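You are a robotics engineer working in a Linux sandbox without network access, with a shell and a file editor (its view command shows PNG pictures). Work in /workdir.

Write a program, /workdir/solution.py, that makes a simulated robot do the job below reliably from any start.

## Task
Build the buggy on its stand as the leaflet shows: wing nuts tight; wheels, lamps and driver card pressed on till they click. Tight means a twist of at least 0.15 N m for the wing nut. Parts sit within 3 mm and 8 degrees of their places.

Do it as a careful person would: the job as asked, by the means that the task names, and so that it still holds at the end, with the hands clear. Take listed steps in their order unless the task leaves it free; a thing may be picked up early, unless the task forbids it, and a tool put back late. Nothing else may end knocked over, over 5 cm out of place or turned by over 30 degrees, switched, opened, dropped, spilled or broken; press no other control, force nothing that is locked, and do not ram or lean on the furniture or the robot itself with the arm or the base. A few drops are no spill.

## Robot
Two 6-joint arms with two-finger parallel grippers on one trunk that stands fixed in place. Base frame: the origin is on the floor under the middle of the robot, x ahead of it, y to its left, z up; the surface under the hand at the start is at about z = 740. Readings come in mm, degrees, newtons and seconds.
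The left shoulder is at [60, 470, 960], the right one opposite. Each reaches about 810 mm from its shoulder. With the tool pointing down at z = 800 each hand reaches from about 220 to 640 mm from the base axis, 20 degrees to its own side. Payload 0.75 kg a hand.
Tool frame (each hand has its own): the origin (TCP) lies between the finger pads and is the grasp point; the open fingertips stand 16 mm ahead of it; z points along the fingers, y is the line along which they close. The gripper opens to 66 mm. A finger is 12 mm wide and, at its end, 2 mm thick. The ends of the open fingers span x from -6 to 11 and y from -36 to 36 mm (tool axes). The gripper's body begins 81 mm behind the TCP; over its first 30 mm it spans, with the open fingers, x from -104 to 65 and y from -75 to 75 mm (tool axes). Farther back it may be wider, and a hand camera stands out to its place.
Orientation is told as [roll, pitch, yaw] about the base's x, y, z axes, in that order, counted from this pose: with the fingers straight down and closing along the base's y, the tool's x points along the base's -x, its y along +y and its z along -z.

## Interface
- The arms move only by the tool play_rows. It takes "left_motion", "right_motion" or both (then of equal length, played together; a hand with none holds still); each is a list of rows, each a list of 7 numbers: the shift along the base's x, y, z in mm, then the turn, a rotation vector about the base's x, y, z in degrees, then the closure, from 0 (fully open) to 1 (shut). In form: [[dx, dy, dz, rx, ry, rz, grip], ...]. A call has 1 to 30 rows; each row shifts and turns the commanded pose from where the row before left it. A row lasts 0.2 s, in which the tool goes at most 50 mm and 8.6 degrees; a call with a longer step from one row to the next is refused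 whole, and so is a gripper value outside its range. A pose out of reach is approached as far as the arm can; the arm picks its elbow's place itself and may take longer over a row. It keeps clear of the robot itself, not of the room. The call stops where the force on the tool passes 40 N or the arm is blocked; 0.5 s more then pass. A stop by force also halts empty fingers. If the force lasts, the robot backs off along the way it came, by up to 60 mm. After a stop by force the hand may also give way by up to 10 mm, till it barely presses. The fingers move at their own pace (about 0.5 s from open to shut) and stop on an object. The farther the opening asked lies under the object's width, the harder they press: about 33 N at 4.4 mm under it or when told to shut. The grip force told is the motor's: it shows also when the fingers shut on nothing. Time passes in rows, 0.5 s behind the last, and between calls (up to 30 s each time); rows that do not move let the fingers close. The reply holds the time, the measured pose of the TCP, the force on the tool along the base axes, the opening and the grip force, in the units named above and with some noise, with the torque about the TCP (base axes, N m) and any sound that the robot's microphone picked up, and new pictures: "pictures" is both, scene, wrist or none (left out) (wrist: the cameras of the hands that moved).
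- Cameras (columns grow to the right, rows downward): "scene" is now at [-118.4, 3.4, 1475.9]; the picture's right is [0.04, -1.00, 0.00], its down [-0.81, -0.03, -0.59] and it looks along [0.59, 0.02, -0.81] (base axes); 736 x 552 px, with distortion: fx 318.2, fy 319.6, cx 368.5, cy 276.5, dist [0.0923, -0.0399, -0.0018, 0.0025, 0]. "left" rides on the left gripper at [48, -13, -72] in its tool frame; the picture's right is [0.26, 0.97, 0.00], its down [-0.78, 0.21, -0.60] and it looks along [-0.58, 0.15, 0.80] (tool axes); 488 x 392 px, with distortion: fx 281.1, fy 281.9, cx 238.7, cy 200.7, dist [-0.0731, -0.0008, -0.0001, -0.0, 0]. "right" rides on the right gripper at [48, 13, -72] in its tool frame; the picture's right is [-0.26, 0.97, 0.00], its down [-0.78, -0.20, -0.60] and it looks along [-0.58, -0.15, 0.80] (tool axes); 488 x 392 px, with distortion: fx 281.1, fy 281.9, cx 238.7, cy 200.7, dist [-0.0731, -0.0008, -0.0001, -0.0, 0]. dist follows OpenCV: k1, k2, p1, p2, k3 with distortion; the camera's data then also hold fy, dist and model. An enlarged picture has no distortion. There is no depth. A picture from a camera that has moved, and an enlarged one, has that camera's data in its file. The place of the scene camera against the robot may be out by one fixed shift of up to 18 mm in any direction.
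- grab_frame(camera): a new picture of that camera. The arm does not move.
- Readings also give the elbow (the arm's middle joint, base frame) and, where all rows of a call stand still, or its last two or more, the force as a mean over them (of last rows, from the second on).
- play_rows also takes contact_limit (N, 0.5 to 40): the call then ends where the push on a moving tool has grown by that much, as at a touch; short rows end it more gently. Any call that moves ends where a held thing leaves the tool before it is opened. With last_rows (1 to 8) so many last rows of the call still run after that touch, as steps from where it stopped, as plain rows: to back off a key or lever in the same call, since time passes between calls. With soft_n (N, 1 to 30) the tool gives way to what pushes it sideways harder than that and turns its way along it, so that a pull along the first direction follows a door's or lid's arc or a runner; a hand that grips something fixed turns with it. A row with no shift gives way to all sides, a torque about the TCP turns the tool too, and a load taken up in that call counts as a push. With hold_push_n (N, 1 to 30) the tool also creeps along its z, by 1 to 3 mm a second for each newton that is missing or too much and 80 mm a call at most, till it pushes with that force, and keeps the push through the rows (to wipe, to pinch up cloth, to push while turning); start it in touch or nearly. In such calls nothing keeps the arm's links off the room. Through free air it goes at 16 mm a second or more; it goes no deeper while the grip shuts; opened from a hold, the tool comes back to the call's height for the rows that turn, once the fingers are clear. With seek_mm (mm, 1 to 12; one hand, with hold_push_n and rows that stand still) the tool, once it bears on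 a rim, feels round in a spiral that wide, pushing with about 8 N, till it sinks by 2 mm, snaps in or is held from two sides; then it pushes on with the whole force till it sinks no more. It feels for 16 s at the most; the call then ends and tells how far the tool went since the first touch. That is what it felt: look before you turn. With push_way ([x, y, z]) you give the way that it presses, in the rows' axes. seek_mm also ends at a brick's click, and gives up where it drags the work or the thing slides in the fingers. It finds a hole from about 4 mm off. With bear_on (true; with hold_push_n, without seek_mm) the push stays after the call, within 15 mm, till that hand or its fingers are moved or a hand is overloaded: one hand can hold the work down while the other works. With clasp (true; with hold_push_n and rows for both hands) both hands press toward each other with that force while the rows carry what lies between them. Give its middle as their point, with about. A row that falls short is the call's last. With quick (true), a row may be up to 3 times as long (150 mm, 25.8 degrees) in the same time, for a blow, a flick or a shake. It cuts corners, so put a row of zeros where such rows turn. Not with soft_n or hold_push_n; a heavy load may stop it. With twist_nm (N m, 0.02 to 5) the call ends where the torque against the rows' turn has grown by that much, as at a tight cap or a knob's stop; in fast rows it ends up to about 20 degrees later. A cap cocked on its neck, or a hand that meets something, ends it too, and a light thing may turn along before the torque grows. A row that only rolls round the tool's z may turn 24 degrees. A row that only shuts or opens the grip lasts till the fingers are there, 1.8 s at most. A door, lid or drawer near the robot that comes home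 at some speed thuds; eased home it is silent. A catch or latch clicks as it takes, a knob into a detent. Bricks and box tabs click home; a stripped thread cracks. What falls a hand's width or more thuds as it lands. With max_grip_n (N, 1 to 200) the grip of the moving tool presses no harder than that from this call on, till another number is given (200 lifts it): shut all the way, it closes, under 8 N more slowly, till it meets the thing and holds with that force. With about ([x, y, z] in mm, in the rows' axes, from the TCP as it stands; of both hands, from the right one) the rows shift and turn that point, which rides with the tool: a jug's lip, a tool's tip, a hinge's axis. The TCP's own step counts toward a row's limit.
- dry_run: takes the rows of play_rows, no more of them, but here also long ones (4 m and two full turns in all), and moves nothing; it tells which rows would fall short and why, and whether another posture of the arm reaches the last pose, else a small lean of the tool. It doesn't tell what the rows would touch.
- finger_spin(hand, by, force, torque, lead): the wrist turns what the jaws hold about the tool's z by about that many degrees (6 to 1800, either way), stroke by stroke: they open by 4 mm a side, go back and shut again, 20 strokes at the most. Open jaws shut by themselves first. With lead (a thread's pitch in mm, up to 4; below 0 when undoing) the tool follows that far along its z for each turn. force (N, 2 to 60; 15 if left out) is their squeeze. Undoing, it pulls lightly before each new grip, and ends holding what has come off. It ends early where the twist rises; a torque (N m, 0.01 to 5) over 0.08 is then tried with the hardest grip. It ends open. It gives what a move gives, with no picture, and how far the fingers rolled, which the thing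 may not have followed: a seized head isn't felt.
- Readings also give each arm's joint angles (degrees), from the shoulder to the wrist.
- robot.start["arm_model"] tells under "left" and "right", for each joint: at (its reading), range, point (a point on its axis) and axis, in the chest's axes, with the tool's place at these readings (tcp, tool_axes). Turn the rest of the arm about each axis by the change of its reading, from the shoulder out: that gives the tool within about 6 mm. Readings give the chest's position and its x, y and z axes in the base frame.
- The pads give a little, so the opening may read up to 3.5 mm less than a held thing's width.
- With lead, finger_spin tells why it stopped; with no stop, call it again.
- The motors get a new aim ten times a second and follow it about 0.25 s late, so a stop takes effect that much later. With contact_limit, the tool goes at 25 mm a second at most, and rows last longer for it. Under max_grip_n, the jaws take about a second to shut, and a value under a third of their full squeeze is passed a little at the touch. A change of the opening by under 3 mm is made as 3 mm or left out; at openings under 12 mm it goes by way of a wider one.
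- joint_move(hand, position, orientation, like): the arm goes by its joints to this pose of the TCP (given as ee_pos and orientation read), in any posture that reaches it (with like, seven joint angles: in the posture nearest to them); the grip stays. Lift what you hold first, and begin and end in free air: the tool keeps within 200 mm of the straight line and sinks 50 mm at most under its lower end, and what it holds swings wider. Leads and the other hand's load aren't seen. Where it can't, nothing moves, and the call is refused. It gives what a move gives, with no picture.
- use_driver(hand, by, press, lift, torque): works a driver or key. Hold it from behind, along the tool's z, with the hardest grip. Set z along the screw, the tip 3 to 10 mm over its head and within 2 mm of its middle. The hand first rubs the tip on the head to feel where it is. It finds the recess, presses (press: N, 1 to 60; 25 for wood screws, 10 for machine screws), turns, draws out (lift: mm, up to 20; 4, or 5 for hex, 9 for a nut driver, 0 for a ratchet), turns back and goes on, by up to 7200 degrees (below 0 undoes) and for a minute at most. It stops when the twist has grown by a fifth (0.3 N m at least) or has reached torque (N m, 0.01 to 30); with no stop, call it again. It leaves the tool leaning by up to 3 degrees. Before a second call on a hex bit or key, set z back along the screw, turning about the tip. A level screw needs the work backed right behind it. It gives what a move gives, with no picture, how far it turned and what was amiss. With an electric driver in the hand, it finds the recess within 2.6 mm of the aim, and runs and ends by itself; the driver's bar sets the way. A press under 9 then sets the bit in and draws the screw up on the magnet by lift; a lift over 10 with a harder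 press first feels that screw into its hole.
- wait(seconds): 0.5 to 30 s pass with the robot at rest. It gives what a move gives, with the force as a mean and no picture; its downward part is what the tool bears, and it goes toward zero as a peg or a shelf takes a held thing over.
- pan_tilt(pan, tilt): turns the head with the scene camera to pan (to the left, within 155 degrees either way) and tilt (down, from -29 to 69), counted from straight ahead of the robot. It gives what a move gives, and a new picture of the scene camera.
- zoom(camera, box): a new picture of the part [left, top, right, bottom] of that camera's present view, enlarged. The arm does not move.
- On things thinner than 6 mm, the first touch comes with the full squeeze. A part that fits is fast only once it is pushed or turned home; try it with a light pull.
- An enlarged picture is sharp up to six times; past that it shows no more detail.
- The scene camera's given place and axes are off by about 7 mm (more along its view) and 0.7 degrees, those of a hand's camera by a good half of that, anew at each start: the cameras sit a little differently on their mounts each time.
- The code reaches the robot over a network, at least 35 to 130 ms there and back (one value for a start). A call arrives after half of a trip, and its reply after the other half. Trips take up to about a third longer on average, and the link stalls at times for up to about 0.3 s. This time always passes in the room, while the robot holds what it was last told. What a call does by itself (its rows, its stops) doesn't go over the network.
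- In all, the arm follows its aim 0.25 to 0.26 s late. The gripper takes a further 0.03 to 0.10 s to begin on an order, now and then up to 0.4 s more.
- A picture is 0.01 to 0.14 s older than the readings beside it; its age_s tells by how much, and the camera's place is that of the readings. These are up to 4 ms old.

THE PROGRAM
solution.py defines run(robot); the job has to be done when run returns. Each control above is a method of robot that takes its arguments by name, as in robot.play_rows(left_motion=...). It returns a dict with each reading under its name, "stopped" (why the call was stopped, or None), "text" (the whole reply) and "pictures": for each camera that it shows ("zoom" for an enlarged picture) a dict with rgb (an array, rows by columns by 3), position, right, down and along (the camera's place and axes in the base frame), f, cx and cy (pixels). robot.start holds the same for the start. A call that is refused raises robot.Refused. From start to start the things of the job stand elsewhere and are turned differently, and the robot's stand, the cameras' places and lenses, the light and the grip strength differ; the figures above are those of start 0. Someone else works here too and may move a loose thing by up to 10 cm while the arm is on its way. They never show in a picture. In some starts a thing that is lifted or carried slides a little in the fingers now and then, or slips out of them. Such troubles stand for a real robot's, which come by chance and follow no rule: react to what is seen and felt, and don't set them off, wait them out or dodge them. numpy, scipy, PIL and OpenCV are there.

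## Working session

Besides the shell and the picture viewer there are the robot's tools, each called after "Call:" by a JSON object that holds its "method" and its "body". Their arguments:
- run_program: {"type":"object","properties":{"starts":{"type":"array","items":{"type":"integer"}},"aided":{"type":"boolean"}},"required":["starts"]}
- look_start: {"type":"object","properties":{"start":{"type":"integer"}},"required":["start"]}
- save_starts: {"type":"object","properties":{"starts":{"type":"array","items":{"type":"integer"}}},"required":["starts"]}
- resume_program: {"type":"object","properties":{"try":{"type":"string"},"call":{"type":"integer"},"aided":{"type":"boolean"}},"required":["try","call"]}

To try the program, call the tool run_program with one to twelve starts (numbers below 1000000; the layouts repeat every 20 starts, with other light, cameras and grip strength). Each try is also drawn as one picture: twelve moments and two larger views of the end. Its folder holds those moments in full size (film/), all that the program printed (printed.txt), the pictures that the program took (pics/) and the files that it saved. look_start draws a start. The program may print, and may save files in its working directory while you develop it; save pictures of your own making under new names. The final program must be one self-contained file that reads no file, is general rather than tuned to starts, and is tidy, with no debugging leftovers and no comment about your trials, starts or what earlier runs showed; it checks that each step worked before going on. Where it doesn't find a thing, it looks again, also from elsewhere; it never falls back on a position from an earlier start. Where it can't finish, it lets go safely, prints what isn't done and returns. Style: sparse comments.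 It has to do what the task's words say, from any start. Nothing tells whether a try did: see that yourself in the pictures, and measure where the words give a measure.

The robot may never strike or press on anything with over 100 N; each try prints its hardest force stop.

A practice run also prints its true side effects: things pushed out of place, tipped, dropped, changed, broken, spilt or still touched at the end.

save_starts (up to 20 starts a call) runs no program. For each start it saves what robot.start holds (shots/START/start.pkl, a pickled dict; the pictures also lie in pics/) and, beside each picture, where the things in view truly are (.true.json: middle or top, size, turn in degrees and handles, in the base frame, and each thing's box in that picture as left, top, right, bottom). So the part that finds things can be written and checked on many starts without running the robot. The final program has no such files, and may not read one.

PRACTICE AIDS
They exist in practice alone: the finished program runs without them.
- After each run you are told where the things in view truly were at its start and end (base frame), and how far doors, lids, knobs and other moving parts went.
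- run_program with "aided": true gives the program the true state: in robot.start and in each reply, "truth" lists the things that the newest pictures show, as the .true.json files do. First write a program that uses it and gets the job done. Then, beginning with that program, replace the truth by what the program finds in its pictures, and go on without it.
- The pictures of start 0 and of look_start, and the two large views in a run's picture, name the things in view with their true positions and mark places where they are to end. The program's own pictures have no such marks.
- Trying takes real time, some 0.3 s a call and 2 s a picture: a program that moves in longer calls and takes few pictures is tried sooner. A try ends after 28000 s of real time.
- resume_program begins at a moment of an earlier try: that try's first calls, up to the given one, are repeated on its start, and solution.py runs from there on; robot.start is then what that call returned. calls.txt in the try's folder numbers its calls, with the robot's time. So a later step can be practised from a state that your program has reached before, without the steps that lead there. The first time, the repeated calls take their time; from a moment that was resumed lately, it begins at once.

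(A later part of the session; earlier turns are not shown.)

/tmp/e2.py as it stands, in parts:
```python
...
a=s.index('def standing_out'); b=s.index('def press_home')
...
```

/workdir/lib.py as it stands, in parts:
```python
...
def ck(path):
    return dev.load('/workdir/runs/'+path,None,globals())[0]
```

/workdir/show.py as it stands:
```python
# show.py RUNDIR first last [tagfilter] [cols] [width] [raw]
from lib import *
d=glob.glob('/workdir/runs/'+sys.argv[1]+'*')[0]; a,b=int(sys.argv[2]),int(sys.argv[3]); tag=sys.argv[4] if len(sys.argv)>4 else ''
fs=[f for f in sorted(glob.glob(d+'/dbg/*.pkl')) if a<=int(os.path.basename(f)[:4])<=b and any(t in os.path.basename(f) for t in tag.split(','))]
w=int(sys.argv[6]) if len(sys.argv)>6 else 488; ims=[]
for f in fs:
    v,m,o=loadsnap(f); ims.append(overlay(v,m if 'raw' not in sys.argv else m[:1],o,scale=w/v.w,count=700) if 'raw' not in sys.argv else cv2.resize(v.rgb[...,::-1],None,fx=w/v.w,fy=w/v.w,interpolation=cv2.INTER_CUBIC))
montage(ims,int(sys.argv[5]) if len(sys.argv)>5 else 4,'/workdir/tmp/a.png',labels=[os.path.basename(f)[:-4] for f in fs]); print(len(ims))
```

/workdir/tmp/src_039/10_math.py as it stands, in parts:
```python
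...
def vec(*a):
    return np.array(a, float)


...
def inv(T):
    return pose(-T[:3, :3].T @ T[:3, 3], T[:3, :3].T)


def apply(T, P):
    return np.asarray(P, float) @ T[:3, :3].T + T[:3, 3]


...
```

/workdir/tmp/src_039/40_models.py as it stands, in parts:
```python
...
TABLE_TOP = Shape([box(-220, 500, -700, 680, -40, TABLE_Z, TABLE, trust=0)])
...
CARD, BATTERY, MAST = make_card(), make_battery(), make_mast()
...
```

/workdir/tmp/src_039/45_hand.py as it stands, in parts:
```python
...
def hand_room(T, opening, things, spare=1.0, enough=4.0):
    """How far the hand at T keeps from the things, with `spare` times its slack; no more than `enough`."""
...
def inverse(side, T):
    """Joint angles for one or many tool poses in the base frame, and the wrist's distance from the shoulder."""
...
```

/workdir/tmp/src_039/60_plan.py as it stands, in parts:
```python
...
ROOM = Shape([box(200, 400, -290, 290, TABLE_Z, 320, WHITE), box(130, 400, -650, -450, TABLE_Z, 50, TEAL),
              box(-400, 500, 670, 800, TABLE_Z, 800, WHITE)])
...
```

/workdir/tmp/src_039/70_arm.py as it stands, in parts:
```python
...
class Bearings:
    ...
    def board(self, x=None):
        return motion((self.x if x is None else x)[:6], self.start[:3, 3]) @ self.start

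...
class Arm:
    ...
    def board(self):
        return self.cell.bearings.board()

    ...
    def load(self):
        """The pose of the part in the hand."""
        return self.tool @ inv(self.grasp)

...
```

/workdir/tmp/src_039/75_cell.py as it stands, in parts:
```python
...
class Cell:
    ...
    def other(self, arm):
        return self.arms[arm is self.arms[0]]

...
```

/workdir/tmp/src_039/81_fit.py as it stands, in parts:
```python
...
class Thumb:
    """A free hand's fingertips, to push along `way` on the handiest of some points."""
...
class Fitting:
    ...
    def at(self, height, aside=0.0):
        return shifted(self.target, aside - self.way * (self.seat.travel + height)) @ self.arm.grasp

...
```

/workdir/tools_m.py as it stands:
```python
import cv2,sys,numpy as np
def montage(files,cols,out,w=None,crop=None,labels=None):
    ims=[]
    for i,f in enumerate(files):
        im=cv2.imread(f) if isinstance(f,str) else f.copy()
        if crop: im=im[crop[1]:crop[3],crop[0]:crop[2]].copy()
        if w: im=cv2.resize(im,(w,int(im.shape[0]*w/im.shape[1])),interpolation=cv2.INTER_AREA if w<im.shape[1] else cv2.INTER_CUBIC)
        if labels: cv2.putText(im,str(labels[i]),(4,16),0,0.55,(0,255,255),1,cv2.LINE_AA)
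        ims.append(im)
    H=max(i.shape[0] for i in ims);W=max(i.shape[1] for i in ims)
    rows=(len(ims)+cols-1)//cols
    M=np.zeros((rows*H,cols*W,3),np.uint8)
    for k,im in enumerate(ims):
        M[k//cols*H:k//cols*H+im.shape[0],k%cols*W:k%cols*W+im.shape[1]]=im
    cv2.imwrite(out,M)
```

View /workdir/tmp/a.png

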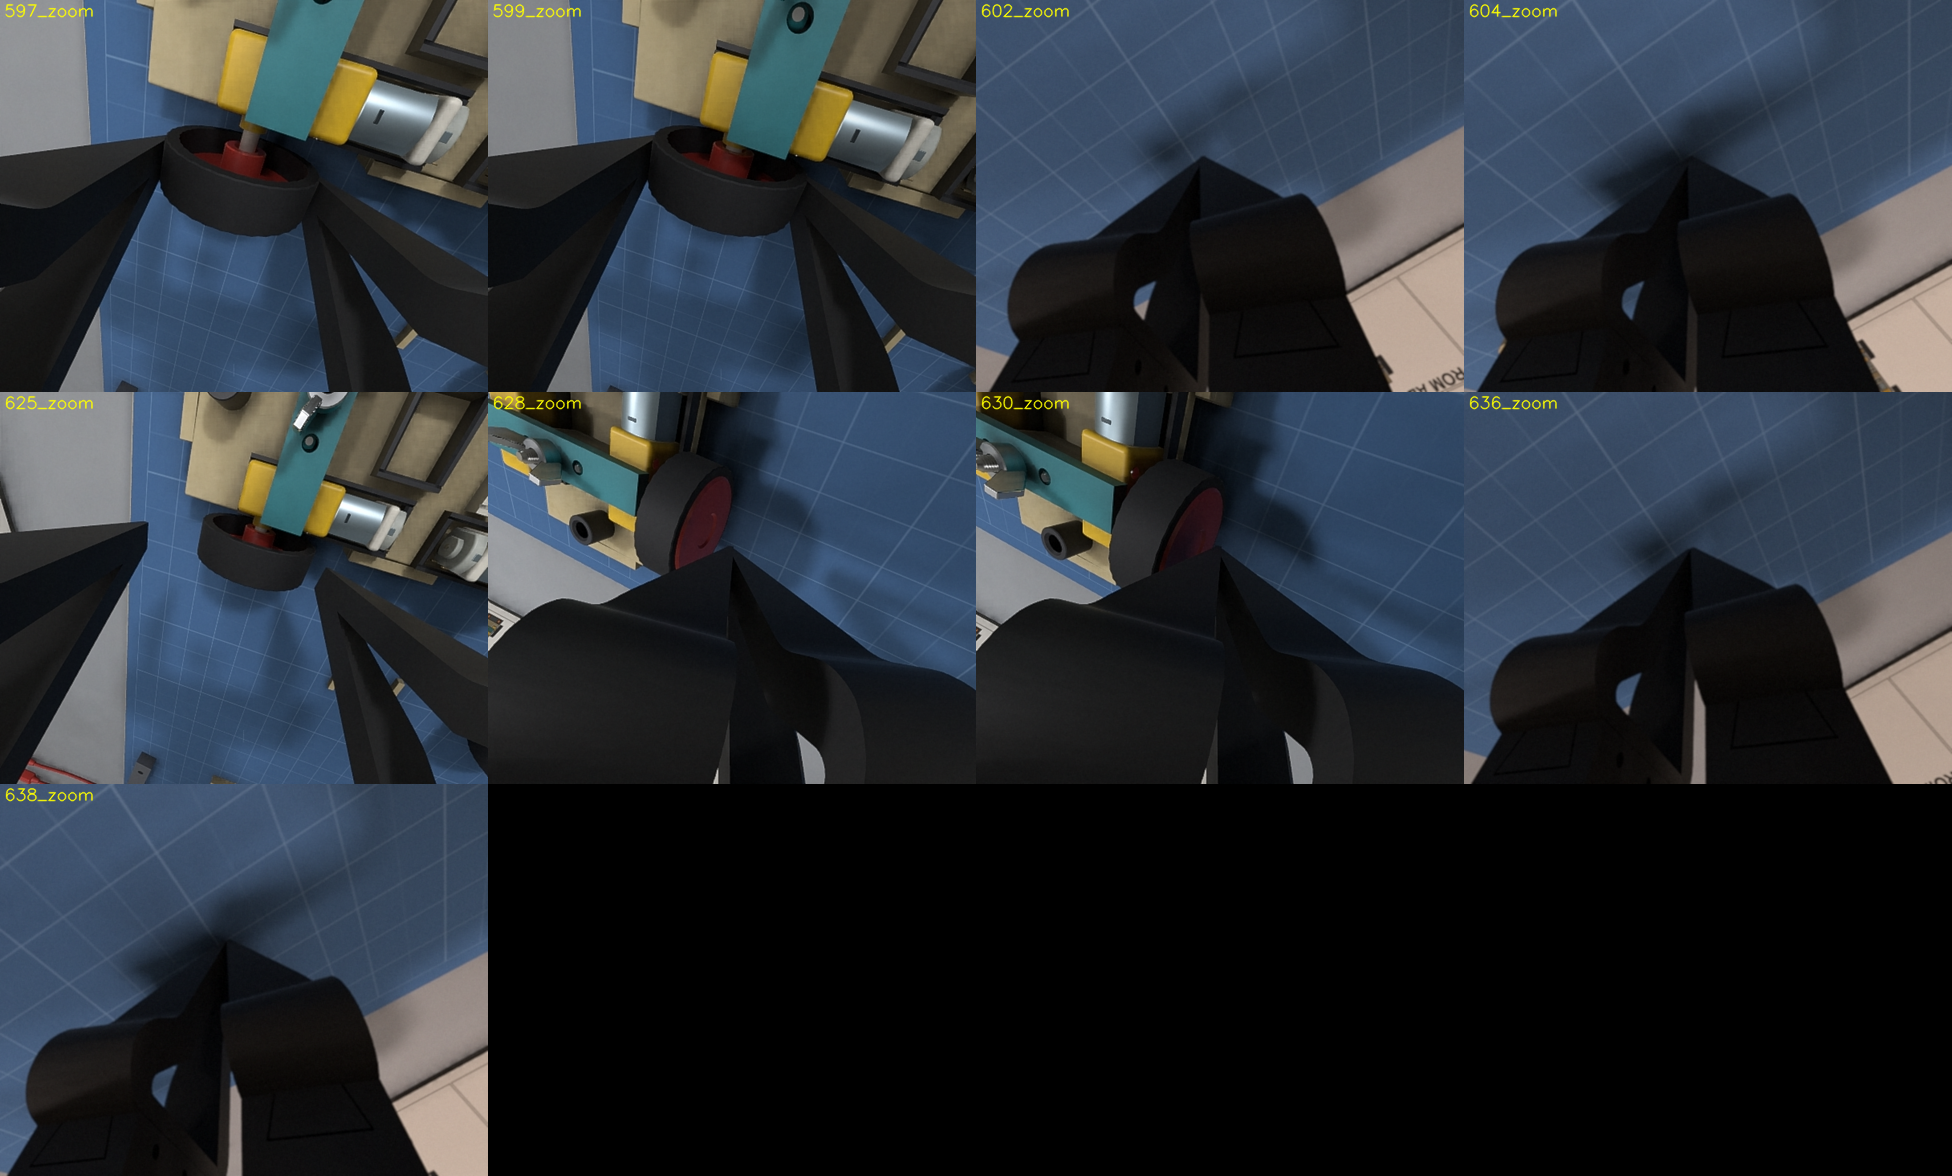

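```bash
cd /workdir; cat src/45_hand.py; grep -E " mount |pinch off" runs/039_start43/log.txt | head -12; grep -h "thumb" runs/03[789]*/log.txt | grep -A1 -E "thumb (right|left) .* (-215|215|-180|180|250|-250|290|-290)\.0" | grep -v "^--" | paste - - | awk '{print $1,$4,$5,$6,$7,$8,$10,"off",$15,$16,$17}' | head -70
```

```text
# ---------------------------------------------------------------- gripper and arm geometry

TIP = vec(4.2, 0, 16)
WIDE = 66.0
LENS, GAZE = vec(48, 0, -72), vec(-0.59, 0, 0.81)
UPPER, FORE, HAND, CROOK = math.hypot(59.55, 300), 300.0, 199.75, math.degrees(math.atan2(59.55, 300))
STIFFNESS = vec(1.38, 4.6, 4.0, 1.36, 0.645, 0.55)  # N m for a degree
LIMITS = np.array([[-175, 175], [-104, 70], [2, 178], [-175, 175], [10, 126], [-175, 175]], float)


def make_finger(s):
    blade = Solid([[(-0.9, 0, 16), (9.2, 0, 16), (9.2, s * 1.5, 16), (-0.9, s * 1.5, 16)],
                   [(-19.6, s * 5.2, -33), (18.4, s * 5.2, -33), (18.4, s * 23.5, -33), (-19.6, s * 23.5, -33)]], GRIPPER)
    blade.smooth[:] = True
    bulge = [(-19.9, -33), (18.4, -33), (27, -40), (31, -48), (27, -57), (-24, -57), (-29, -48)]
    return Shape([blade, prism(bulge, s * 5, s * 29, GRIPPER, 'y', trust=0), box(-22, 21, s * 6, s * 28, -74, -57, GRIPPER, trust=0)])


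FINGERS = {s: make_finger(s) for s in BOTH}
PALM = Shape([box(-22, 20, -75, 75, -102, -73, GRIPPER), box(-33, 20, -60, 60, -102, -90, GRIPPER),
              box(38, 68, -28, 28, -96, -66, GRIPPER), box(18, 60, -22, 22, -120, -90, GRIPPER),
              box(-38, 18, -20, 20, -134, -100, GRIPPER), box(-115, -38, -24, 24, -140, -93, GRIPPER),
              box(-28, 28, -36, 36, -230, -134, GRIPPER)])
FINGER_SKIN = np.concatenate([skin(s, gap) for s, gap in zip(FINGERS[1].solids, (3.5, 9, 12))])
PALM_SKIN = np.concatenate([skin(s, 14) for s in PALM.solids])


def hand_points(opening):
    one = FINGER_SKIN + Y * opening / 2
    return np.r_[one, one * (1, -1, 1), PALM_SKIN]


def hand_slack(points):
    """The farther from the fingertips, the less well a point's place is known."""
    return np.clip((10 - points[:, 2]) * 0.055, 0, 7)


def finger_things(T, opening):
    return [(FINGERS[s], T @ pose(s * Y * opening / 2)) for s in BOTH]


def clearance(points, things, slack=0.0, enough=8.0):
    """The least distance from the points, less their slack, to the things; no more than `enough`."""
    least, reach = enough, enough + np.max(slack)
    slack = np.broadcast_to(slack, len(points))
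    lo, hi = points.min(0) - reach, points.max(0) + reach
    for shape, T in things:
        c = apply(T, shape.centre)
        if norm(c - np.clip(c, lo, hi)) > shape.radius:
            continue
        P = (points - T[:3, 3]) @ T[:3, :3]
        near = ((P > shape.lo - reach) & (P < shape.hi + reach)).all(1)
        if not near.any():
            continue
        P, give = P[near], slack[near]
        for j in np.nonzero(((shape.los < P.max(0) + reach) & (shape.his > P.min(0) - reach)).all(1))[0]:
            s = shape.solids[j]
            least = min(least, ((P @ s.n.T - s.d).max(1) - give).min())
    return float(least)


def hand_room(T, opening, things, spare=1.0, enough=4.0):
    """How far the hand at T keeps from the things, with `spare` times its slack; no more than `enough`."""
    points, back = hand_points(opening), inv(T)
    least = clearance(apply(T, points), things, hand_slack(points) * spare, enough)
    thin = [np.c_[apply(back @ U, shape.spikes[:, :3]), shape.spikes[:, 3]] for shape, U in things if len(shape.spikes)]
    if thin and least > 0:
        thin, hand = np.concatenate(thin), finger_things(np.eye(4), opening) + [(PALM, np.eye(4))]
        least = clearance(thin[:, :3], hand, thin[:, 3] + hand_slack(thin) * spare, least)
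    return least


def about_z(a):
    c, s = math.cos(a * RAD), math.sin(a * RAD)
    return np.array([[c, -s, 0], [s, c, 0], [0, 0, 1]])


def about_y(a):
    c, s = math.cos(a * RAD), math.sin(a * RAD)
    return np.array([[c, 0, s], [0, 1, 0], [-s, 0, c]])


def forward(side, q):
    """The tool's pose in the base frame, and its Jacobian about the TCP for degrees."""
    shoulder = vec(60, 470 * side, 960)
    A = about_z(-side * q[0])
    B = A @ about_y(q[1])
    C = B @ about_y(q[2])
    D = C @ about_z(-side * q[3])
    R = D @ about_y(q[4]) @ about_z(-side * q[5])
    elbow = shoulder + B @ vec(59.55, 0, 300)
    wrist = elbow + C[:, 2] * FORE
    tcp = wrist + R[:, 2] * HAND
    axes = np.array([-side * Z, A[:, 1], A[:, 1], -side * C[:, 2], D[:, 1], -side * R[:, 2]])
    levers = tcp - np.array([shoulder, shoulder, elbow, wrist, wrist, wrist])
    return pose(tcp, R), np.c_[np.cross(axes, levers) * RAD, axes].T


def inverse(side, T):
    """Joint angles for one or many tool poses in the base frame, and the wrist's distance from the shoulder."""
    R = T[..., :3, :3]
    W = T[..., :3, 3] - R[..., 2] * HAND - vec(60, 470 * side, 960)
    d = np.linalg.norm(W, axis=-1)
    az, dip = np.arctan2(W[..., 1], W[..., 0]), np.arccos(W[..., 2] / d)
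    a = np.arccos(np.clip((UPPER ** 2 + d ** 2 - FORE ** 2) / (2 * UPPER * d), -1, 1))
    b = np.arccos(np.clip((FORE ** 2 + d ** 2 - UPPER ** 2) / (2 * FORE * d), -1, 1))
    ca, sa, cb, sb = [v[..., None] for v in (np.cos(az), np.sin(az), np.cos(dip + b), np.sin(dip + b))]
    u, v, w = ca * R[..., 0, :] + sa * R[..., 1, :], ca * R[..., 1, :] - sa * R[..., 0, :], R[..., 2, :]
    u, w = cb * u - sb * w, sb * u + cb * w
    q = [-side * az, dip - a - CROOK * RAD, a + b + CROOK * RAD, -side * np.arctan2(v[..., 2], u[..., 2]),
         np.arccos(np.clip(w[..., 2], -1, 1)), -side * np.arctan2(w[..., 1], -w[..., 0])]
    return np.stack(q, -1) / RAD, d


def within(q, d, margin=0.0, reach=603.0):
    return ((q >= LIMITS[:, 0] + margin) & (q <= LIMITS[:, 1] - margin)).all(-1) & (d < reach)
0 0s mount left [2.6 -0.4 -7.8 0.3 -0.3 0.6] 0.91
0 0s mount right [-1.6 0.4 -1.2 0.3 -0.3 1.1] 0.86
23 43s pinch off [0.1 0.6 -0.5 0.0 0.2 0.1]
63 122s pinch off [0.0 0.1 -0.9 -0.2 0.0 -0.1]
89 157s pinch off [-0.1 -0.4 -0.1 -0.3 -0.1 0.1]
126 199s pinch off [-0.4 -0.1 0.0 0.2 -0.0 -0.1]
153 233s pinch off [0.1 1.0 0.1 0.1 -0.2 -0.4]
175 263s pinch off [-0.3 -0.2 -0.4 0.1 0.1 -0.2]
198 292s pinch off [-0.5 0.2 0.0 -0.1 0.2 0.1]
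220 318s pinch off [-0.2 -0.1 1.0 -0.2 -0.2 -0.0]
403 642s pinch off [0.7 -0.7 0.1 0.0 0.3 0.0]
419 670s pinch off [-0.7 -0.1 0.0 -0.3 0.3 -0.1]
504 right 0.16 [85.3 -215.0 0.3] 12.00 off [0.8 0.8 2.8
560 left 0.00 [83.2 215.0 0.0] 0.00 off [1.9 -1.8 1.4
603 right 0.00 [-43.2 -215.0 0.0] 0.00 off [1.0 0.0 0.6
642 left 0.00 [-41.0 215.0 0.0] 0.00 off [-0.8 0.3 0.6
510 right 0.16 [84.8 -215.0 0.3] 12.00 off [1.9 0.9 3.3
558 right 0.67 [81.8 -250.0 0.6] 25.00 off [0.3 0.5 1.1
602 right 0.00 [-42.2 -215.0 0.0] 0.00 off [-0.9 -0.1 1.1
643 right 0.30 [-42.1 -290.0 0.0] 0.00 off [0.5 0.5 0.9
504 right 0.16 [85.5 -215.0 0.3] 12.00 off [0.1 -0.5 0.6
551 left 0.00 [83.2 215.0 0.0] 0.00 off [0.7 0.4 0.6
589 right 0.00 [-42.0 -215.0 0.0] 0.00 off [-0.0 0.9 1.0
629 left 0.00 [-41.9 215.0 0.0] 0.00 off [0.4 -0.1 1.3
593 right 0.16 [84.3 -215.0 0.3] 12.00 off [2.0 1.6 1.9
635 left 0.00 [81.3 215.0 0.0] 0.00 off [0.3 0.3 0.8
679 right 0.00 [-42.9 -215.0 0.0] 0.00 off [0.3 0.5 1.1
725 right 0.30 [-43.5 -290.0 0.0] 0.00 off [0.2 0.2 1.7
549 right 0.16 [83.7 -215.0 0.3] 12.00 off [3.3 1.3 7.9
582 right 0.16 [84.0 -215.0 0.3] 12.00 off [2.6 1.4 7.6
614 right 0.16 [84.3 -215.0 0.3] 12.00 off [4.4 0.2 8.0
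642 right 0.16 [84.4 -215.0 0.3] 12.00 off [3.5 1.5 8.0
681 right 0.16 [84.6 -215.0 0.3] 12.00 off [3.0 1.1 8.0
710 right 0.16 [84.5 -215.0 0.3] 12.00 off [3.2 0.8 8.1
743 right 0.16 [84.5 -215.0 0.3] 12.00 off [3.7 1.3 7.9
788 right 0.03 [84.5 -215.0 0.0] 0.00 off [40.8 -65.7 186.5
890 right 0.00 [89.6 -215.0 0.0] 0.00 off [29.7 -71.7 176.0
929 right 0.00 [84.1 -215.0 0.0] 0.00 off [17.5 -38.7 108.0
967 right 0.00 [84.5 -215.0 0.0] 0.00 off [18.4 -39.7 127.0
663 right 0.00 [85.2 -215.0 0.0] 0.00 off [-0.2 0.7 0.8
704 left 0.00 [81.2 215.0 0.0] 0.00 off [-1.3 0.8 0.5
743 right 0.00 [-42.1 -215.0 0.0] 0.00 off [-0.2 -0.7 0.6
800 left 0.00 [-42.5 215.0 0.0] 0.00 off [0.1 -0.5 0.4
569 right 0.16 [85.9 -215.0 0.3] 12.00 off [0.3 0.6 1.5
624 right 0.16 [82.4 -215.0 0.3] 12.00 off [0.7 0.8 1.5
669 right 0.00 [-43.0 -215.0 0.0] 0.00 off [-0.9 0.1 0.3
728 right 0.20 [-44.7 -250.0 0.0] 0.00 off [0.3 0.2 0.3
498 right 0.00 [85.0 -215.0 0.0] 0.00 off [0.0 -0.6 0.7
522 right 0.00 [85.0 -215.0 0.0] 0.00 off [0.8 0.5 2.1
573 left 0.00 [84.8 215.0 0.0] 0.00 off [1.2 -1.3 2.1
623 left 0.00 [85.2 215.0 0.0] 0.00 off [1.2 -0.3 0.6
```

```bash
cd /workdir; cat lib.py | head -60; sed -n 1,60p src/60_plan.py; ls runs/039_start43/ck_*; ls runs/039_start48/ck_* | tail -8
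```

```text
import glob,os,sys
sys.path.insert(0,'/workdir')
import dev
for _f in sorted(glob.glob('/workdir/src/*.py')):
    exec(compile(open(_f).read(),_f,'exec'))
import pickle
from tools_m import montage
np.set_printoptions(precision=2,suppress=True,linewidth=170)
def overlay(v,movers,others=(),scale=1,count=1500):
    im=cv2.resize(v.rgb[...,::-1],None,fx=scale,fy=scale,interpolation=cv2.INTER_CUBIC)
    e=Edges(v,list(movers),list(others),4,count)
    if e.n:
        met=(e.score*np.exp(-.5*(e.offset/1.5)**2)).max(1)
        for p,m in zip(e.uv,met):
            cv2.circle(im,tuple(int(round(((x+.5)*scale-.5)*16)) for x in p),12,(0,255,0) if m>.4 else (0,0,255),-1,cv2.LINE_AA,4)
    return im
def render(v,things):
    uv=np.stack(np.meshgrid(np.arange(v.w),np.arange(v.h)),-1).reshape(-1,2).astype(float)
    return cast(things,v.T[:3,3],v.rays(uv))[1].reshape(v.h,v.w,3).astype(np.uint8)[...,::-1].copy()
def ortho(v,x0,x1,y0,y1,z,s):
    xs=np.arange(x1,x0,-1/s);ys=np.arange(y1,y0,-1/s)
    P=np.stack(np.broadcast_arrays(xs[:,None],ys[None,:],z),-1).astype(float)
    uv=v.project(P)[0].astype(np.float32)
    return cv2.remap(v.rgb[...,::-1],uv[...,0],uv[...,1],cv2.INTER_CUBIC)
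def lastrun(s=None):
    return sorted(glob.glob('/workdir/runs/*_start%s'%('*' if s is None else s)))[-1]
def loadpic(f):
    import json
    d=json.load(open(f[:-4]+'.json')); d['rgb']=cv2.imread(f)[...,::-1].copy(); return d

def loadsnap(f):
    d=pickle.load(open(f,'rb'))
    v=View(dict(rgb=cv2.imdecode(d['png'],1)[...,::-1],f=d['f'],cx=d['c'][0],cy=d['c'][1]),d['T'])
    return v,[(eval(n),T) for n,T in d['movers']],[(eval(n),T) for n,T in d['others']]
def moves(run):
    out=[]
    with open(glob.glob('/workdir/runs/'+run+'*')[0]+'/moves.pkl','rb') as f:
        while True:
            try: m=pickle.load(f)
            except EOFError: return out
            m['qa']=inverse(m['side'],m['aims'])[0]; J=forward(m['side'],m['after'])[1]
            m['tau']=-(J[:3].T@m['F']/RAD/1000+J[3:].T@m['M']); m['gap']=m['qa'][-1]-m['after']; out.append(m)
def scatter(series,w=460,h=300,title=''):
    im=np.full((h,w,3),255,np.uint8); from plot import COL
    xs=np.concatenate([s[0] for s in series]);ys=np.concatenate([s[1] for s in series])
    x0,x1,y0,y1=*np.percentile(xs,(.3,99.7)),*np.percentile(ys,(.3,99.7))
    def ticks(a,b):
        st=10**np.floor(np.log10((b-a)/2+1e-9)); st*=5 if (b-a)/st>14 else 2 if (b-a)/st>7 else 1
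        return np.arange(np.ceil(a/st)*st,b,st)
    fx=lambda x:35+(x-x0)/(x1-x0+1e-9)*(w-45); fy=lambda y:h-18-(y-y0)/(y1-y0+1e-9)*(h-28)
    for y in ticks(y0,y1): cv2.line(im,(30,int(fy(y))),(w,int(fy(y))),(225,225,225)); cv2.putText(im,'%g'%round(y,3),(0,int(fy(y))+3),0,.33,(0,0,0))
    for x in ticks(x0,x1): cv2.line(im,(int(fx(x)),0),(int(fx(x)),h-14),(225,225,225)); cv2.putText(im,'%g'%round(x,3),(int(fx(x))-8,h-3),0,.33,(0,0,0))
    for k,(x,y) in enumerate(series):
        for a,b in zip(x,y): cv2.circle(im,(int(fx(a)*16),int(fy(b)*16)),24,COL[k%6],-1,cv2.LINE_AA,4)
    cv2.putText(im,title,(40,14),0,.5,(0,0,0)); return im
def ck(path):
    return dev.load('/workdir/runs/'+path,None,globals())[0]
# ---------------------------------------------------------------- planning

# What stands round the board: the leaflet, the cloth and the wall; and the robot's own trunk, in the base frame.
ROOM = Shape([box(200, 400, -290, 290, TABLE_Z, 320, WHITE), box(130, 400, -650, -450, TABLE_Z, 50, TEAL),
              box(-400, 500, 670, 800, TABLE_Z, 800, WHITE)])
TRUNK = Shape([box(-300, 180, -650, 650, 700, 835, DARK)] + [rod((60, 470 * s), 85, 835, 1000, DARK) for s in BOTH])
REGRASP = 5.0
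# The share of the usual margins that is still asked for once a part is in the hand.
HELD = 0.3


class Grasps:
    """All the ways to pinch a kind of part: tool poses in the part's frame, widths and costs."""
    made = {}

    def __init__(self, kind):
        poses, widths, costs = [], [], []
        for point, axis, width, past in kind.pinches:
            first = unit(np.cross(axis, X if abs(axis[2]) > 0.9 else Z))
            for y in (axis, -axis):
                for R in turns(axis, 7.5):
                    R = np.array([np.cross(y, R @ first), y, R @ first]).T
                    G = pose(point - R @ (TIP - Z * past), R)
                    if hand_room(G, width + 1, [(kind.shape, np.eye(4))], HELD) > 0:
                        aside = norm(point - kind.shape.solids[0].centre) / kind.shape.radius
                        poses.append(G)
                        widths.append(width)
                        end_on = 0 if kind.axis is None else (R[:, 2] @ kind.axis) ** 2 + 4 * (axis @ kind.axis) ** 2
                        flimsy = 1.5 * (3 - past) if kind is MAST else 4.0 * (np.abs(axis).max() < 0.99)
                        if kind is CARD and axis is Y:
                            flimsy = 1.2 * max(0, 4.5 - past * abs(R[0, 2]) - 5 * abs(R[0, 0])) ** 2
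                        costs.append(2 * aside ** 2 + end_on + flimsy)
        self.G, self.width, self.cost = np.array(poses), np.array(widths), np.array(costs)

    @classmethod
    def of(cls, kind):
        if kind not in cls.made:
            cls.made[kind] = cls(kind)
        return cls.made[kind]


def strain(arm, T, spare=1.0):
    """How awkward these tool poses are for an arm: infinite where it cannot take them with so much to spare."""
    q, d = inverse(arm.side, arm.board @ T)
    sight = -(T[..., 2, :3] @ unit(TIP - LENS))
    cost = (np.maximum(d - 545, 0) / 24) ** 2 + (np.maximum(0.8 - sight, 0) / 0.2) ** 2 + 1.5 * (1 + T[..., 2, 2])
    cost += (np.maximum(25 - q[..., 4], 0) / 8) ** 2 + (np.maximum(abs(q[..., 5]) - 110, 0) / 50) ** 2
    possible = within(q, d, np.multiply.outer(spare, vec(6, 2.5, 4, 20, 6, 17)), 603 - 6 * spare)
    return np.where(possible & (sight > 0.1), cost, np.inf)


def lowest(T, opening, spare):
    """The level of the hand's lowest corner, less its slack, for many poses."""
    parts = [(PALM.points, 0)] + [(FINGERS[s].points, s * T[:, 2, 1] * opening / 2) for s in BOTH]
    return T[:, 2, 3] + np.min([(T[:, 2, :3] @ P.T - np.outer(spare, hand_slack(P))).min(1) + aside for P, aside in parts], 0)


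def cramp(room):
    """The cost of having only so much room."""
    return 0.35 * np.maximum(4 - room, 0) ** 1.5 + 2 * np.maximum(1.6 - room, 0)
runs/039_start43/ck_1036.pkl
runs/039_start43/ck_116.pkl
runs/039_start43/ck_118.pkl
runs/039_start43/ck_119.pkl
runs/039_start43/ck_142.pkl
runs/039_start43/ck_144.pkl
runs/039_start43/ck_145.pkl
runs/039_start43/ck_15.pkl
runs/039_start43/ck_165.pkl
runs/039_start43/ck_167.pkl
runs/039_start43/ck_168.pkl
runs/039_start43/ck_189.pkl
runs/039_start43/ck_191.pkl
runs/039_start43/ck_192.pkl
runs/039_start43/ck_211.pkl
runs/039_start43/ck_213.pkl
runs/039_start43/ck_214.pkl
runs/039_start43/ck_232.pkl
runs/039_start43/ck_234.pkl
runs/039_start43/ck_397.pkl
runs/039_start43/ck_432.pkl
runs/039_start43/ck_434.pkl
runs/039_start43/ck_527.pkl
runs/039_start43/ck_548.pkl
runs/039_start43/ck_56.pkl
runs/039_start43/ck_573.pkl
runs/039_start43/ck_671.pkl
runs/039_start43/ck_776.pkl
runs/039_start43/ck_78.pkl
runs/039_start43/ck_80.pkl
runs/039_start43/ck_81.pkl
runs/039_start43/ck_889.pkl
runs/039_start43/ck_917.pkl
runs/039_start48/ck_53.pkl
runs/039_start48/ck_552.pkl
runs/039_start48/ck_572.pkl
runs/039_start48/ck_598.pkl
runs/039_start48/ck_77.pkl
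runs/039_start48/ck_79.pkl
runs/039_start48/ck_80.pkl
runs/039_start48/ck_836.pkl
```

```bash
cd /workdir; cat > t80.py <<'EOF'
from lib import *
for p in sys.argv[1:]:
    cell=ck(p); arm=cell.arms[0]; other=cell.arms[1]; at=arm.load[:3,3]
    edge = TABLE_TOP.lo[0] + cell.table[0, 3]
    spots = [vec(max(at[0] + x, edge), y * other.side, 0) for x in (0, -25, 25, -50, -75) for y in (215, 180, 250, 290)]
    th=Thumb(cell,[other],spots,-Z,clear=9); T=th.T
    print(T, 'q',inverse(-1,other.board@T), 'table',cell.table[:3,3])
    for pt in cell.parts:
        if not pt.seat: print(pt.kind.name,pt.centre, round(hand_room(T,0,[(pt.kind.shape,pt.T)],0,80),1))
    print('room',hand_room(T,0,[(ROOM,cell.table)],0,80))
    m=[pt for pt in cell.parts if pt.kind is MAST][0]
    print('mast top in tool',apply(inv(T)@m.T,np.array([[0,0,104.5],[30,0,102]])))
EOF
./r t80.py 039_start43/ck_548.pkl 039_start45/ck_568.pkl 038_start40/$(basename $(grep -l "" runs/038_start40/ck_503.pkl 2>/dev/null || echo ck_503.pkl))
```

```text
0 0s thumb right 0.16 [83.7 -215.0 0.3] lean 12.00
[[  -0.97    0.25    0.05   86.88]
 [   0.26    0.94    0.2  -219.3 ]
 [  -0.      0.21   -0.98   15.96]
 [   0.      0.      0.      1.  ]] q (array([29.38, 51.28, 66.01, 10.46, 54.56, 37.82]), np.float64(537.9288044139234)) table [73.05 -8.2   0.  ]
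wheel [ -9.87 134.69  26.42] 80.0
wheel [-102.66  134.59   26.25] 80.0
wheel [-102.91 -134.35   26.32] 80.0
wheel [ -11.84 -134.35   25.97] 45.6
driver card [  71.79 -404.95    6.  ] 76.8
lamp [-126.43   -1.35    6.94] 80.0
lamp [ 248.63 -327.35   -2.06] 80.0
flag mast [ 117.41 -355.47   52.25] 26.9
battery [ -19.72 -339.19   23.85] 59.2
bumper [147.89 368.49   6.01] 80.0
room 66.72272094397061
mast top in tool [[ -60.36  -89.94 -109.46]
 [ -66.66 -119.11 -113.44]]
0 0s thumb right 0.16 [85.9 -215.0 0.3] lean 12.00
[[  -0.87    0.49    0.1    87.84]
 [   0.5     0.85    0.18 -219.98]
 [  -0.      0.21   -0.98   15.96]
 [   0.      0.      0.      1.  ]] q (array([37.34, 50.93, 67.65,  6.15, 50.68, 62.23]), np.float64(533.8838957808891)) table [48.41 -7.6   0.  ]
wheel [-11.41 134.46  25.7 ] 80.0
wheel [-101.37  134.61   26.3 ] 80.0
wheel [ -12.45 -135.51   27.01] 38.9
wheel [-102.23 -134.43   26.01] 80.0
driver card [  65.39 -385.43   10.07] 53.0
lamp [  18.94 -188.75    6.94] 40.5
lamp [ 117.26 -408.73    6.94] 80.0
flag mast [ 117.33 -355.2    52.25] 33.9
battery [ 103.58 -282.7    23.85] 13.3
bumper [139.92 395.91   4.53] 80.0
room 52.94069039386491
mast top in tool [[ -85.84  -70.68 -105.41]
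 [ -99.62  -97.23 -108.76]]
0 0s thumb right 0.16 [85.3 -215.0 0.3] lean 12.00
[[   0.71   -0.69    0.15   79.99]
 [  -0.71   -0.69    0.15 -214.38]
 [   0.     -0.21   -0.98   15.96]
 [   0.      0.      0.      1.  ]] q (array([  30.22,   49.34,   71.49,    4.17,   47.32, -106.31]), np.float64(524.0066677103922)) table [0. 0. 0.]
wheel [-102.96  134.33   26.57] 80.0
wheel [-11.32 134.78  26.42] 80.0
wheel [ -12.14 -134.33   26.35] 37.8
wheel [-102.84 -134.17   26.75] 67.4
driver card [  -8.29 -394.75    6.  ] 67.5
lamp [ -92.06 -454.81   -2.06] 80.0
lamp [-213.04 -340.5    -2.06] 80.0
flag mast [ 117.11 -355.49   52.25] 43.6
battery [-133.76 -299.58   23.83] 80.0
bumper [ 97.63 412.13   6.09] 80.0
room 62.25875095256788
mast top in tool [[ 115.45   45.15  -99.94]
 [ 136.19   66.84 -102.32]]
```

```bash
cd /workdir; ./r show.py 039_start43 0 60 survey 1 1700
```

```text
2
```

View /workdir/tmp/a.png

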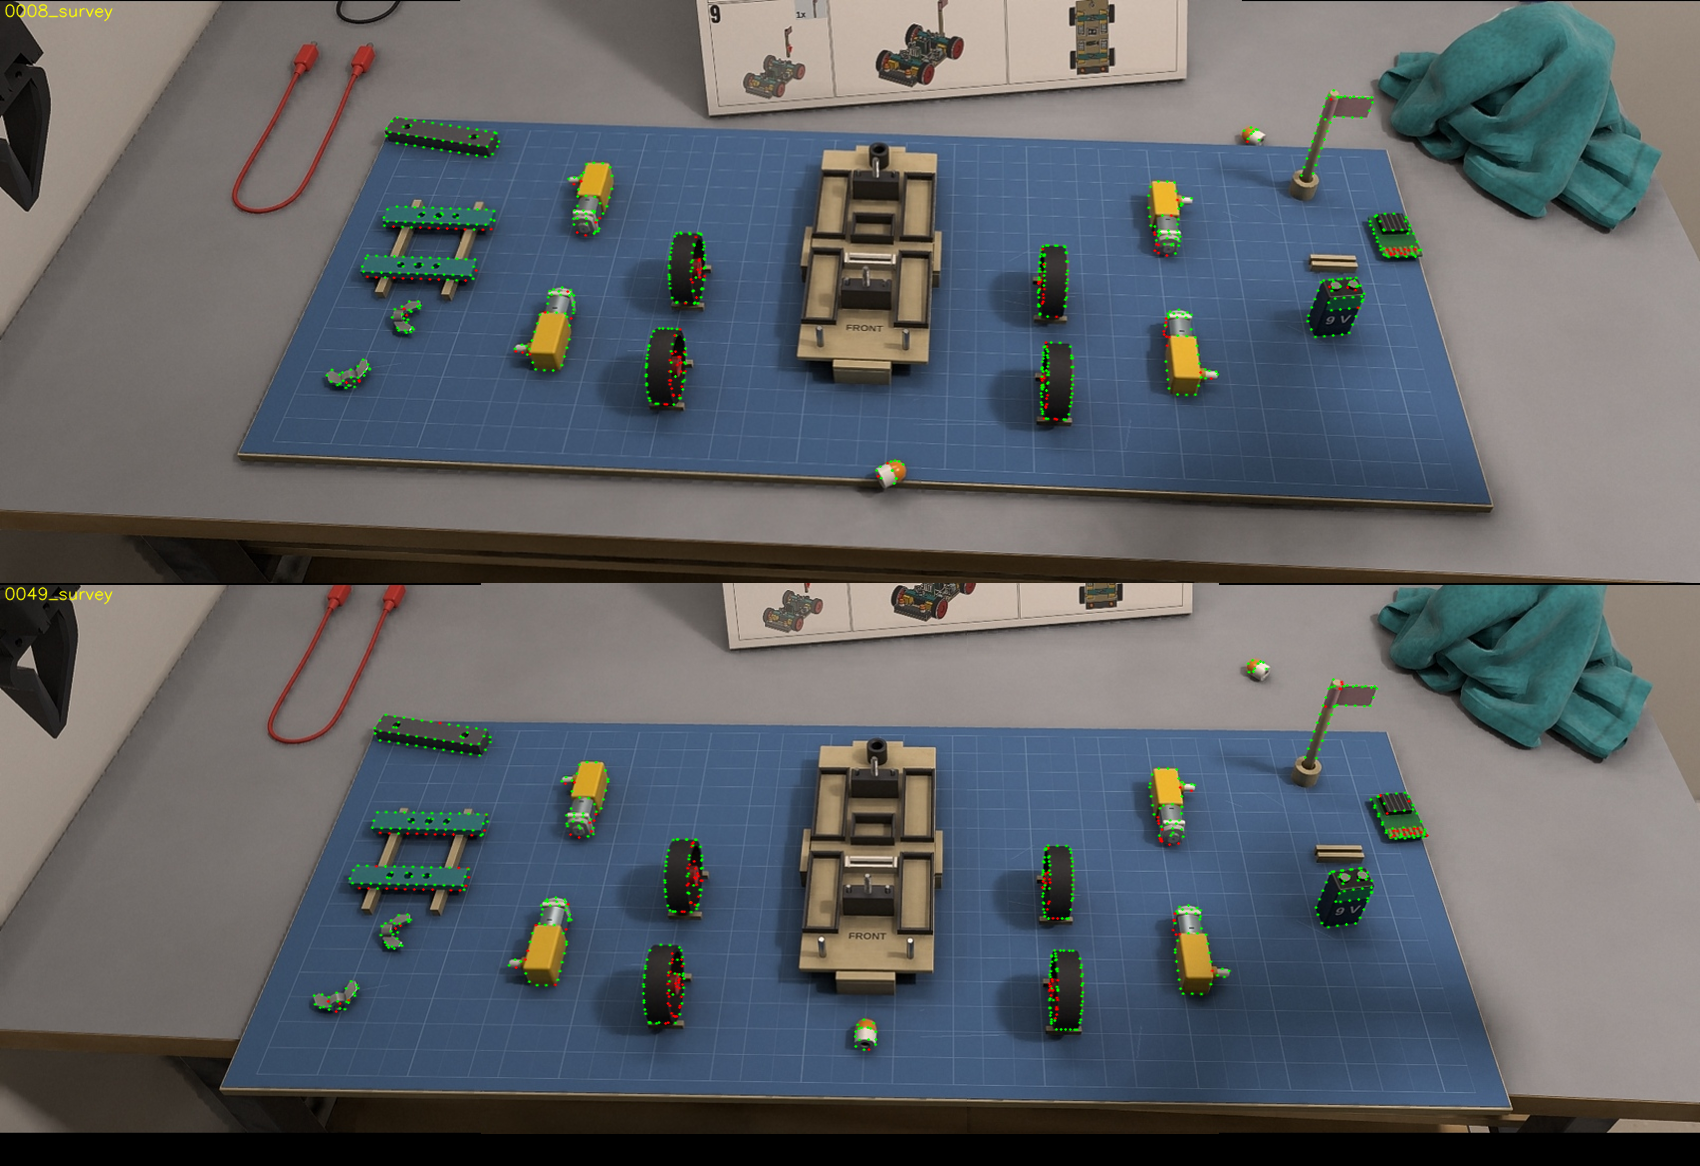

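```bash
cd /workdir; cat > t81.py <<'EOF'
from lib import *
ims=[]
for f in sys.argv[2:]:
    im=cv2.imread(glob.glob('/workdir/runs/'+f+'*')[0]); print(im.shape); x0,y0,x1,y1=map(int,sys.argv[1].split(','))
    ims.append(cv2.resize(im[y0:y1,x0:x1],None,fx=3,fy=3,interpolation=cv2.INTER_CUBIC))
montage(ims,2,'/workdir/tmp/a.png')
EOF
./r t81.py 300,170,620,370 039_start43/film/07 039_start43/film/08; cat t56.py; ./r t56.py 039_start43 549 563
```

```text
(400, 640, 3)
(400, 640, 3)
from lib import *
ms=moves(sys.argv[1]); a,b=int(sys.argv[2]),int(sys.argv[3])
for m in ms:
    if a<=m['n']<=b:
        d=between(forward(m['side'],m['before'])[0],forward(m['side'],m['after'])[0])
        print(m['n'],len(m['aims'])-1,'q',m['after'].round(1),'dq',(m['after']-m['before']).round(1),'daim',(m['qa'][-1]-m['qa'][0]).round(1),'gap',m['gap'].round(1),'dp',d[:3].round(1),'F',m['F'].round(0))
549 1 q [ 36.9  48.6  67.4  -2.2  51.7 131.5] dq [-0.1 -0.   0.1  0.2 -0.2 -0.1] daim [ 0.9 -0.1 -0.2  0.3 -0.7  0. ] gap [ 1.5 -0.5 -1.6  0.4 -1.1 -0. ] dp [ 0.2 -0.2 -0.1] F [-14.  14.   6.]
550 17 q [29.7 48.6 66.9 11.6 55.1 36.3] dq [ 34.3  64.9 -45.8  11.6 -28.6  40.2] daim [ 34.2  64.8 -46.2  12.  -28.6  40.3] gap [ 0.1 -0.7 -0.8  0.3 -0.2  0.2] dp [ 208.8  332.2 -241. ] F [-11.  -8.   2.]
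552 6 q [29.5 50.7 67.8 12.  52.4 35.9] dq [-0.2  2.1  0.9  0.4 -2.7 -0.4] daim [-0.6  2.6  1.4  0.3 -2.6 -1. ] gap [-0.4 -0.2 -0.3  0.3 -0.  -0.4] dp [ -1.3  -2.7 -24.2] F [0. 0. 6.]
554 2 q [29.5 51.2 66.8 12.  52.6 35.8] dq [-0.   0.5 -1.   0.   0.2 -0.1] daim [ 0.2  0.6 -1.2 -0.1 -0.4  0.1] gap [-0.1 -0.1 -0.5  0.2 -0.6 -0.2] dp [3.  1.6 0.1] F [-7. -4.  8.]
555 1 q [29.3 51.1 67.2 12.6 52.  35.2] dq [-0.2 -0.1  0.4  0.6 -0.6 -0.6] daim [-0.1  0.3  1.1  0.3 -0.5 -0.4] gap [-0.1  0.3  0.2 -0.2 -0.5  0.1] dp [ 0.8 -0.  -0.1] F [ 2.  1. 12.]
556 1 q [29.3 51.1 67.2 12.6 52.  35.5] dq [-0.   0.  -0.   0.   0.   0.3] daim [ 0.5  0.4  0.3 -0.4  0.5  0.5] gap [ 0.4  0.7  0.5 -0.6 -0.1  0.2] dp [-0.  0.  0.] F [-0. -1. 14.]
557 1 q [29.4 51.  67.2 12.2 51.9 35.5] dq [ 0.1 -0.   0.1 -0.4 -0.1 -0. ] daim [ 0.1  0.1  0.2 -0.4  0.  -0.2] gap [ 0.4  0.9  0.7 -0.5  0.1  0. ] dp [-0.1  0.1  0. ] F [ 2. -1. 15.]
558 1 q [29.4 51.  67.2 12.2 51.9 35.5] dq [0. 0. 0. 0. 0. 0.] daim [ 0.   0.1  0.1  0.2  0.1 -0.1] gap [ 0.4  1.   0.7 -0.3  0.2 -0.1] dp [-0.  0.  0.] F [-1. -2. 16.]
559 1 q [29.4 50.9 67.4 12.3 51.7 35.4] dq [-0.  -0.1  0.2  0.1 -0.2 -0.1] daim [ 0.   0.1  0.1  0.1  0.1 -0.1] gap [ 0.5  1.1  0.6 -0.3  0.5 -0. ] dp [-0.  0. -0.] F [ 3. -1. 16.]
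560 1 q [29.4 51.  67.4 12.3 51.7 35.6] dq [-0.   0.  -0.   0.   0.1  0.2] daim [ 0.   0.1  0.  -0.   0.2  0.2] gap [ 0.5  1.2  0.7 -0.3  0.7 -0. ] dp [ 0.  -0.1 -0. ] F [ 2. -0. 16.]
561 1 q [29.4 51.  67.4 12.3 51.7 35.6] dq [0. 0. 0. 0. 0. 0.] daim [ 0.   0.4 -0.1  0.1 -0.3 -0.1] gap [ 0.5  1.6  0.6 -0.3  0.3 -0.1] dp [0. 0. 0.] F [-3. -4. 20.]
562 1 q [29.4 51.  67.4 12.3 51.7 35.6] dq [ 0.  0.  0.  0. -0. -0.] daim [ 0.1  2.7  1.6 -0.5  0.8 -0.1] gap [ 0.6  4.3  2.2 -0.8  1.1 -0.2] dp [-0.   0.  -0.3] F [-4. -3. 36.]
563 1 q [ 36.9  48.8  67.1  -2.2  51.5 131.4] dq [-0.  0. -0.  0.  0. -0.] daim [ 0.9  0.  -0.1  0.3 -0.6  0. ] gap [ 2.4 -0.7 -1.3  0.6 -1.5  0.1] dp [ 0.1 -0.  -0.1] F [-17.  20.   4.]
```

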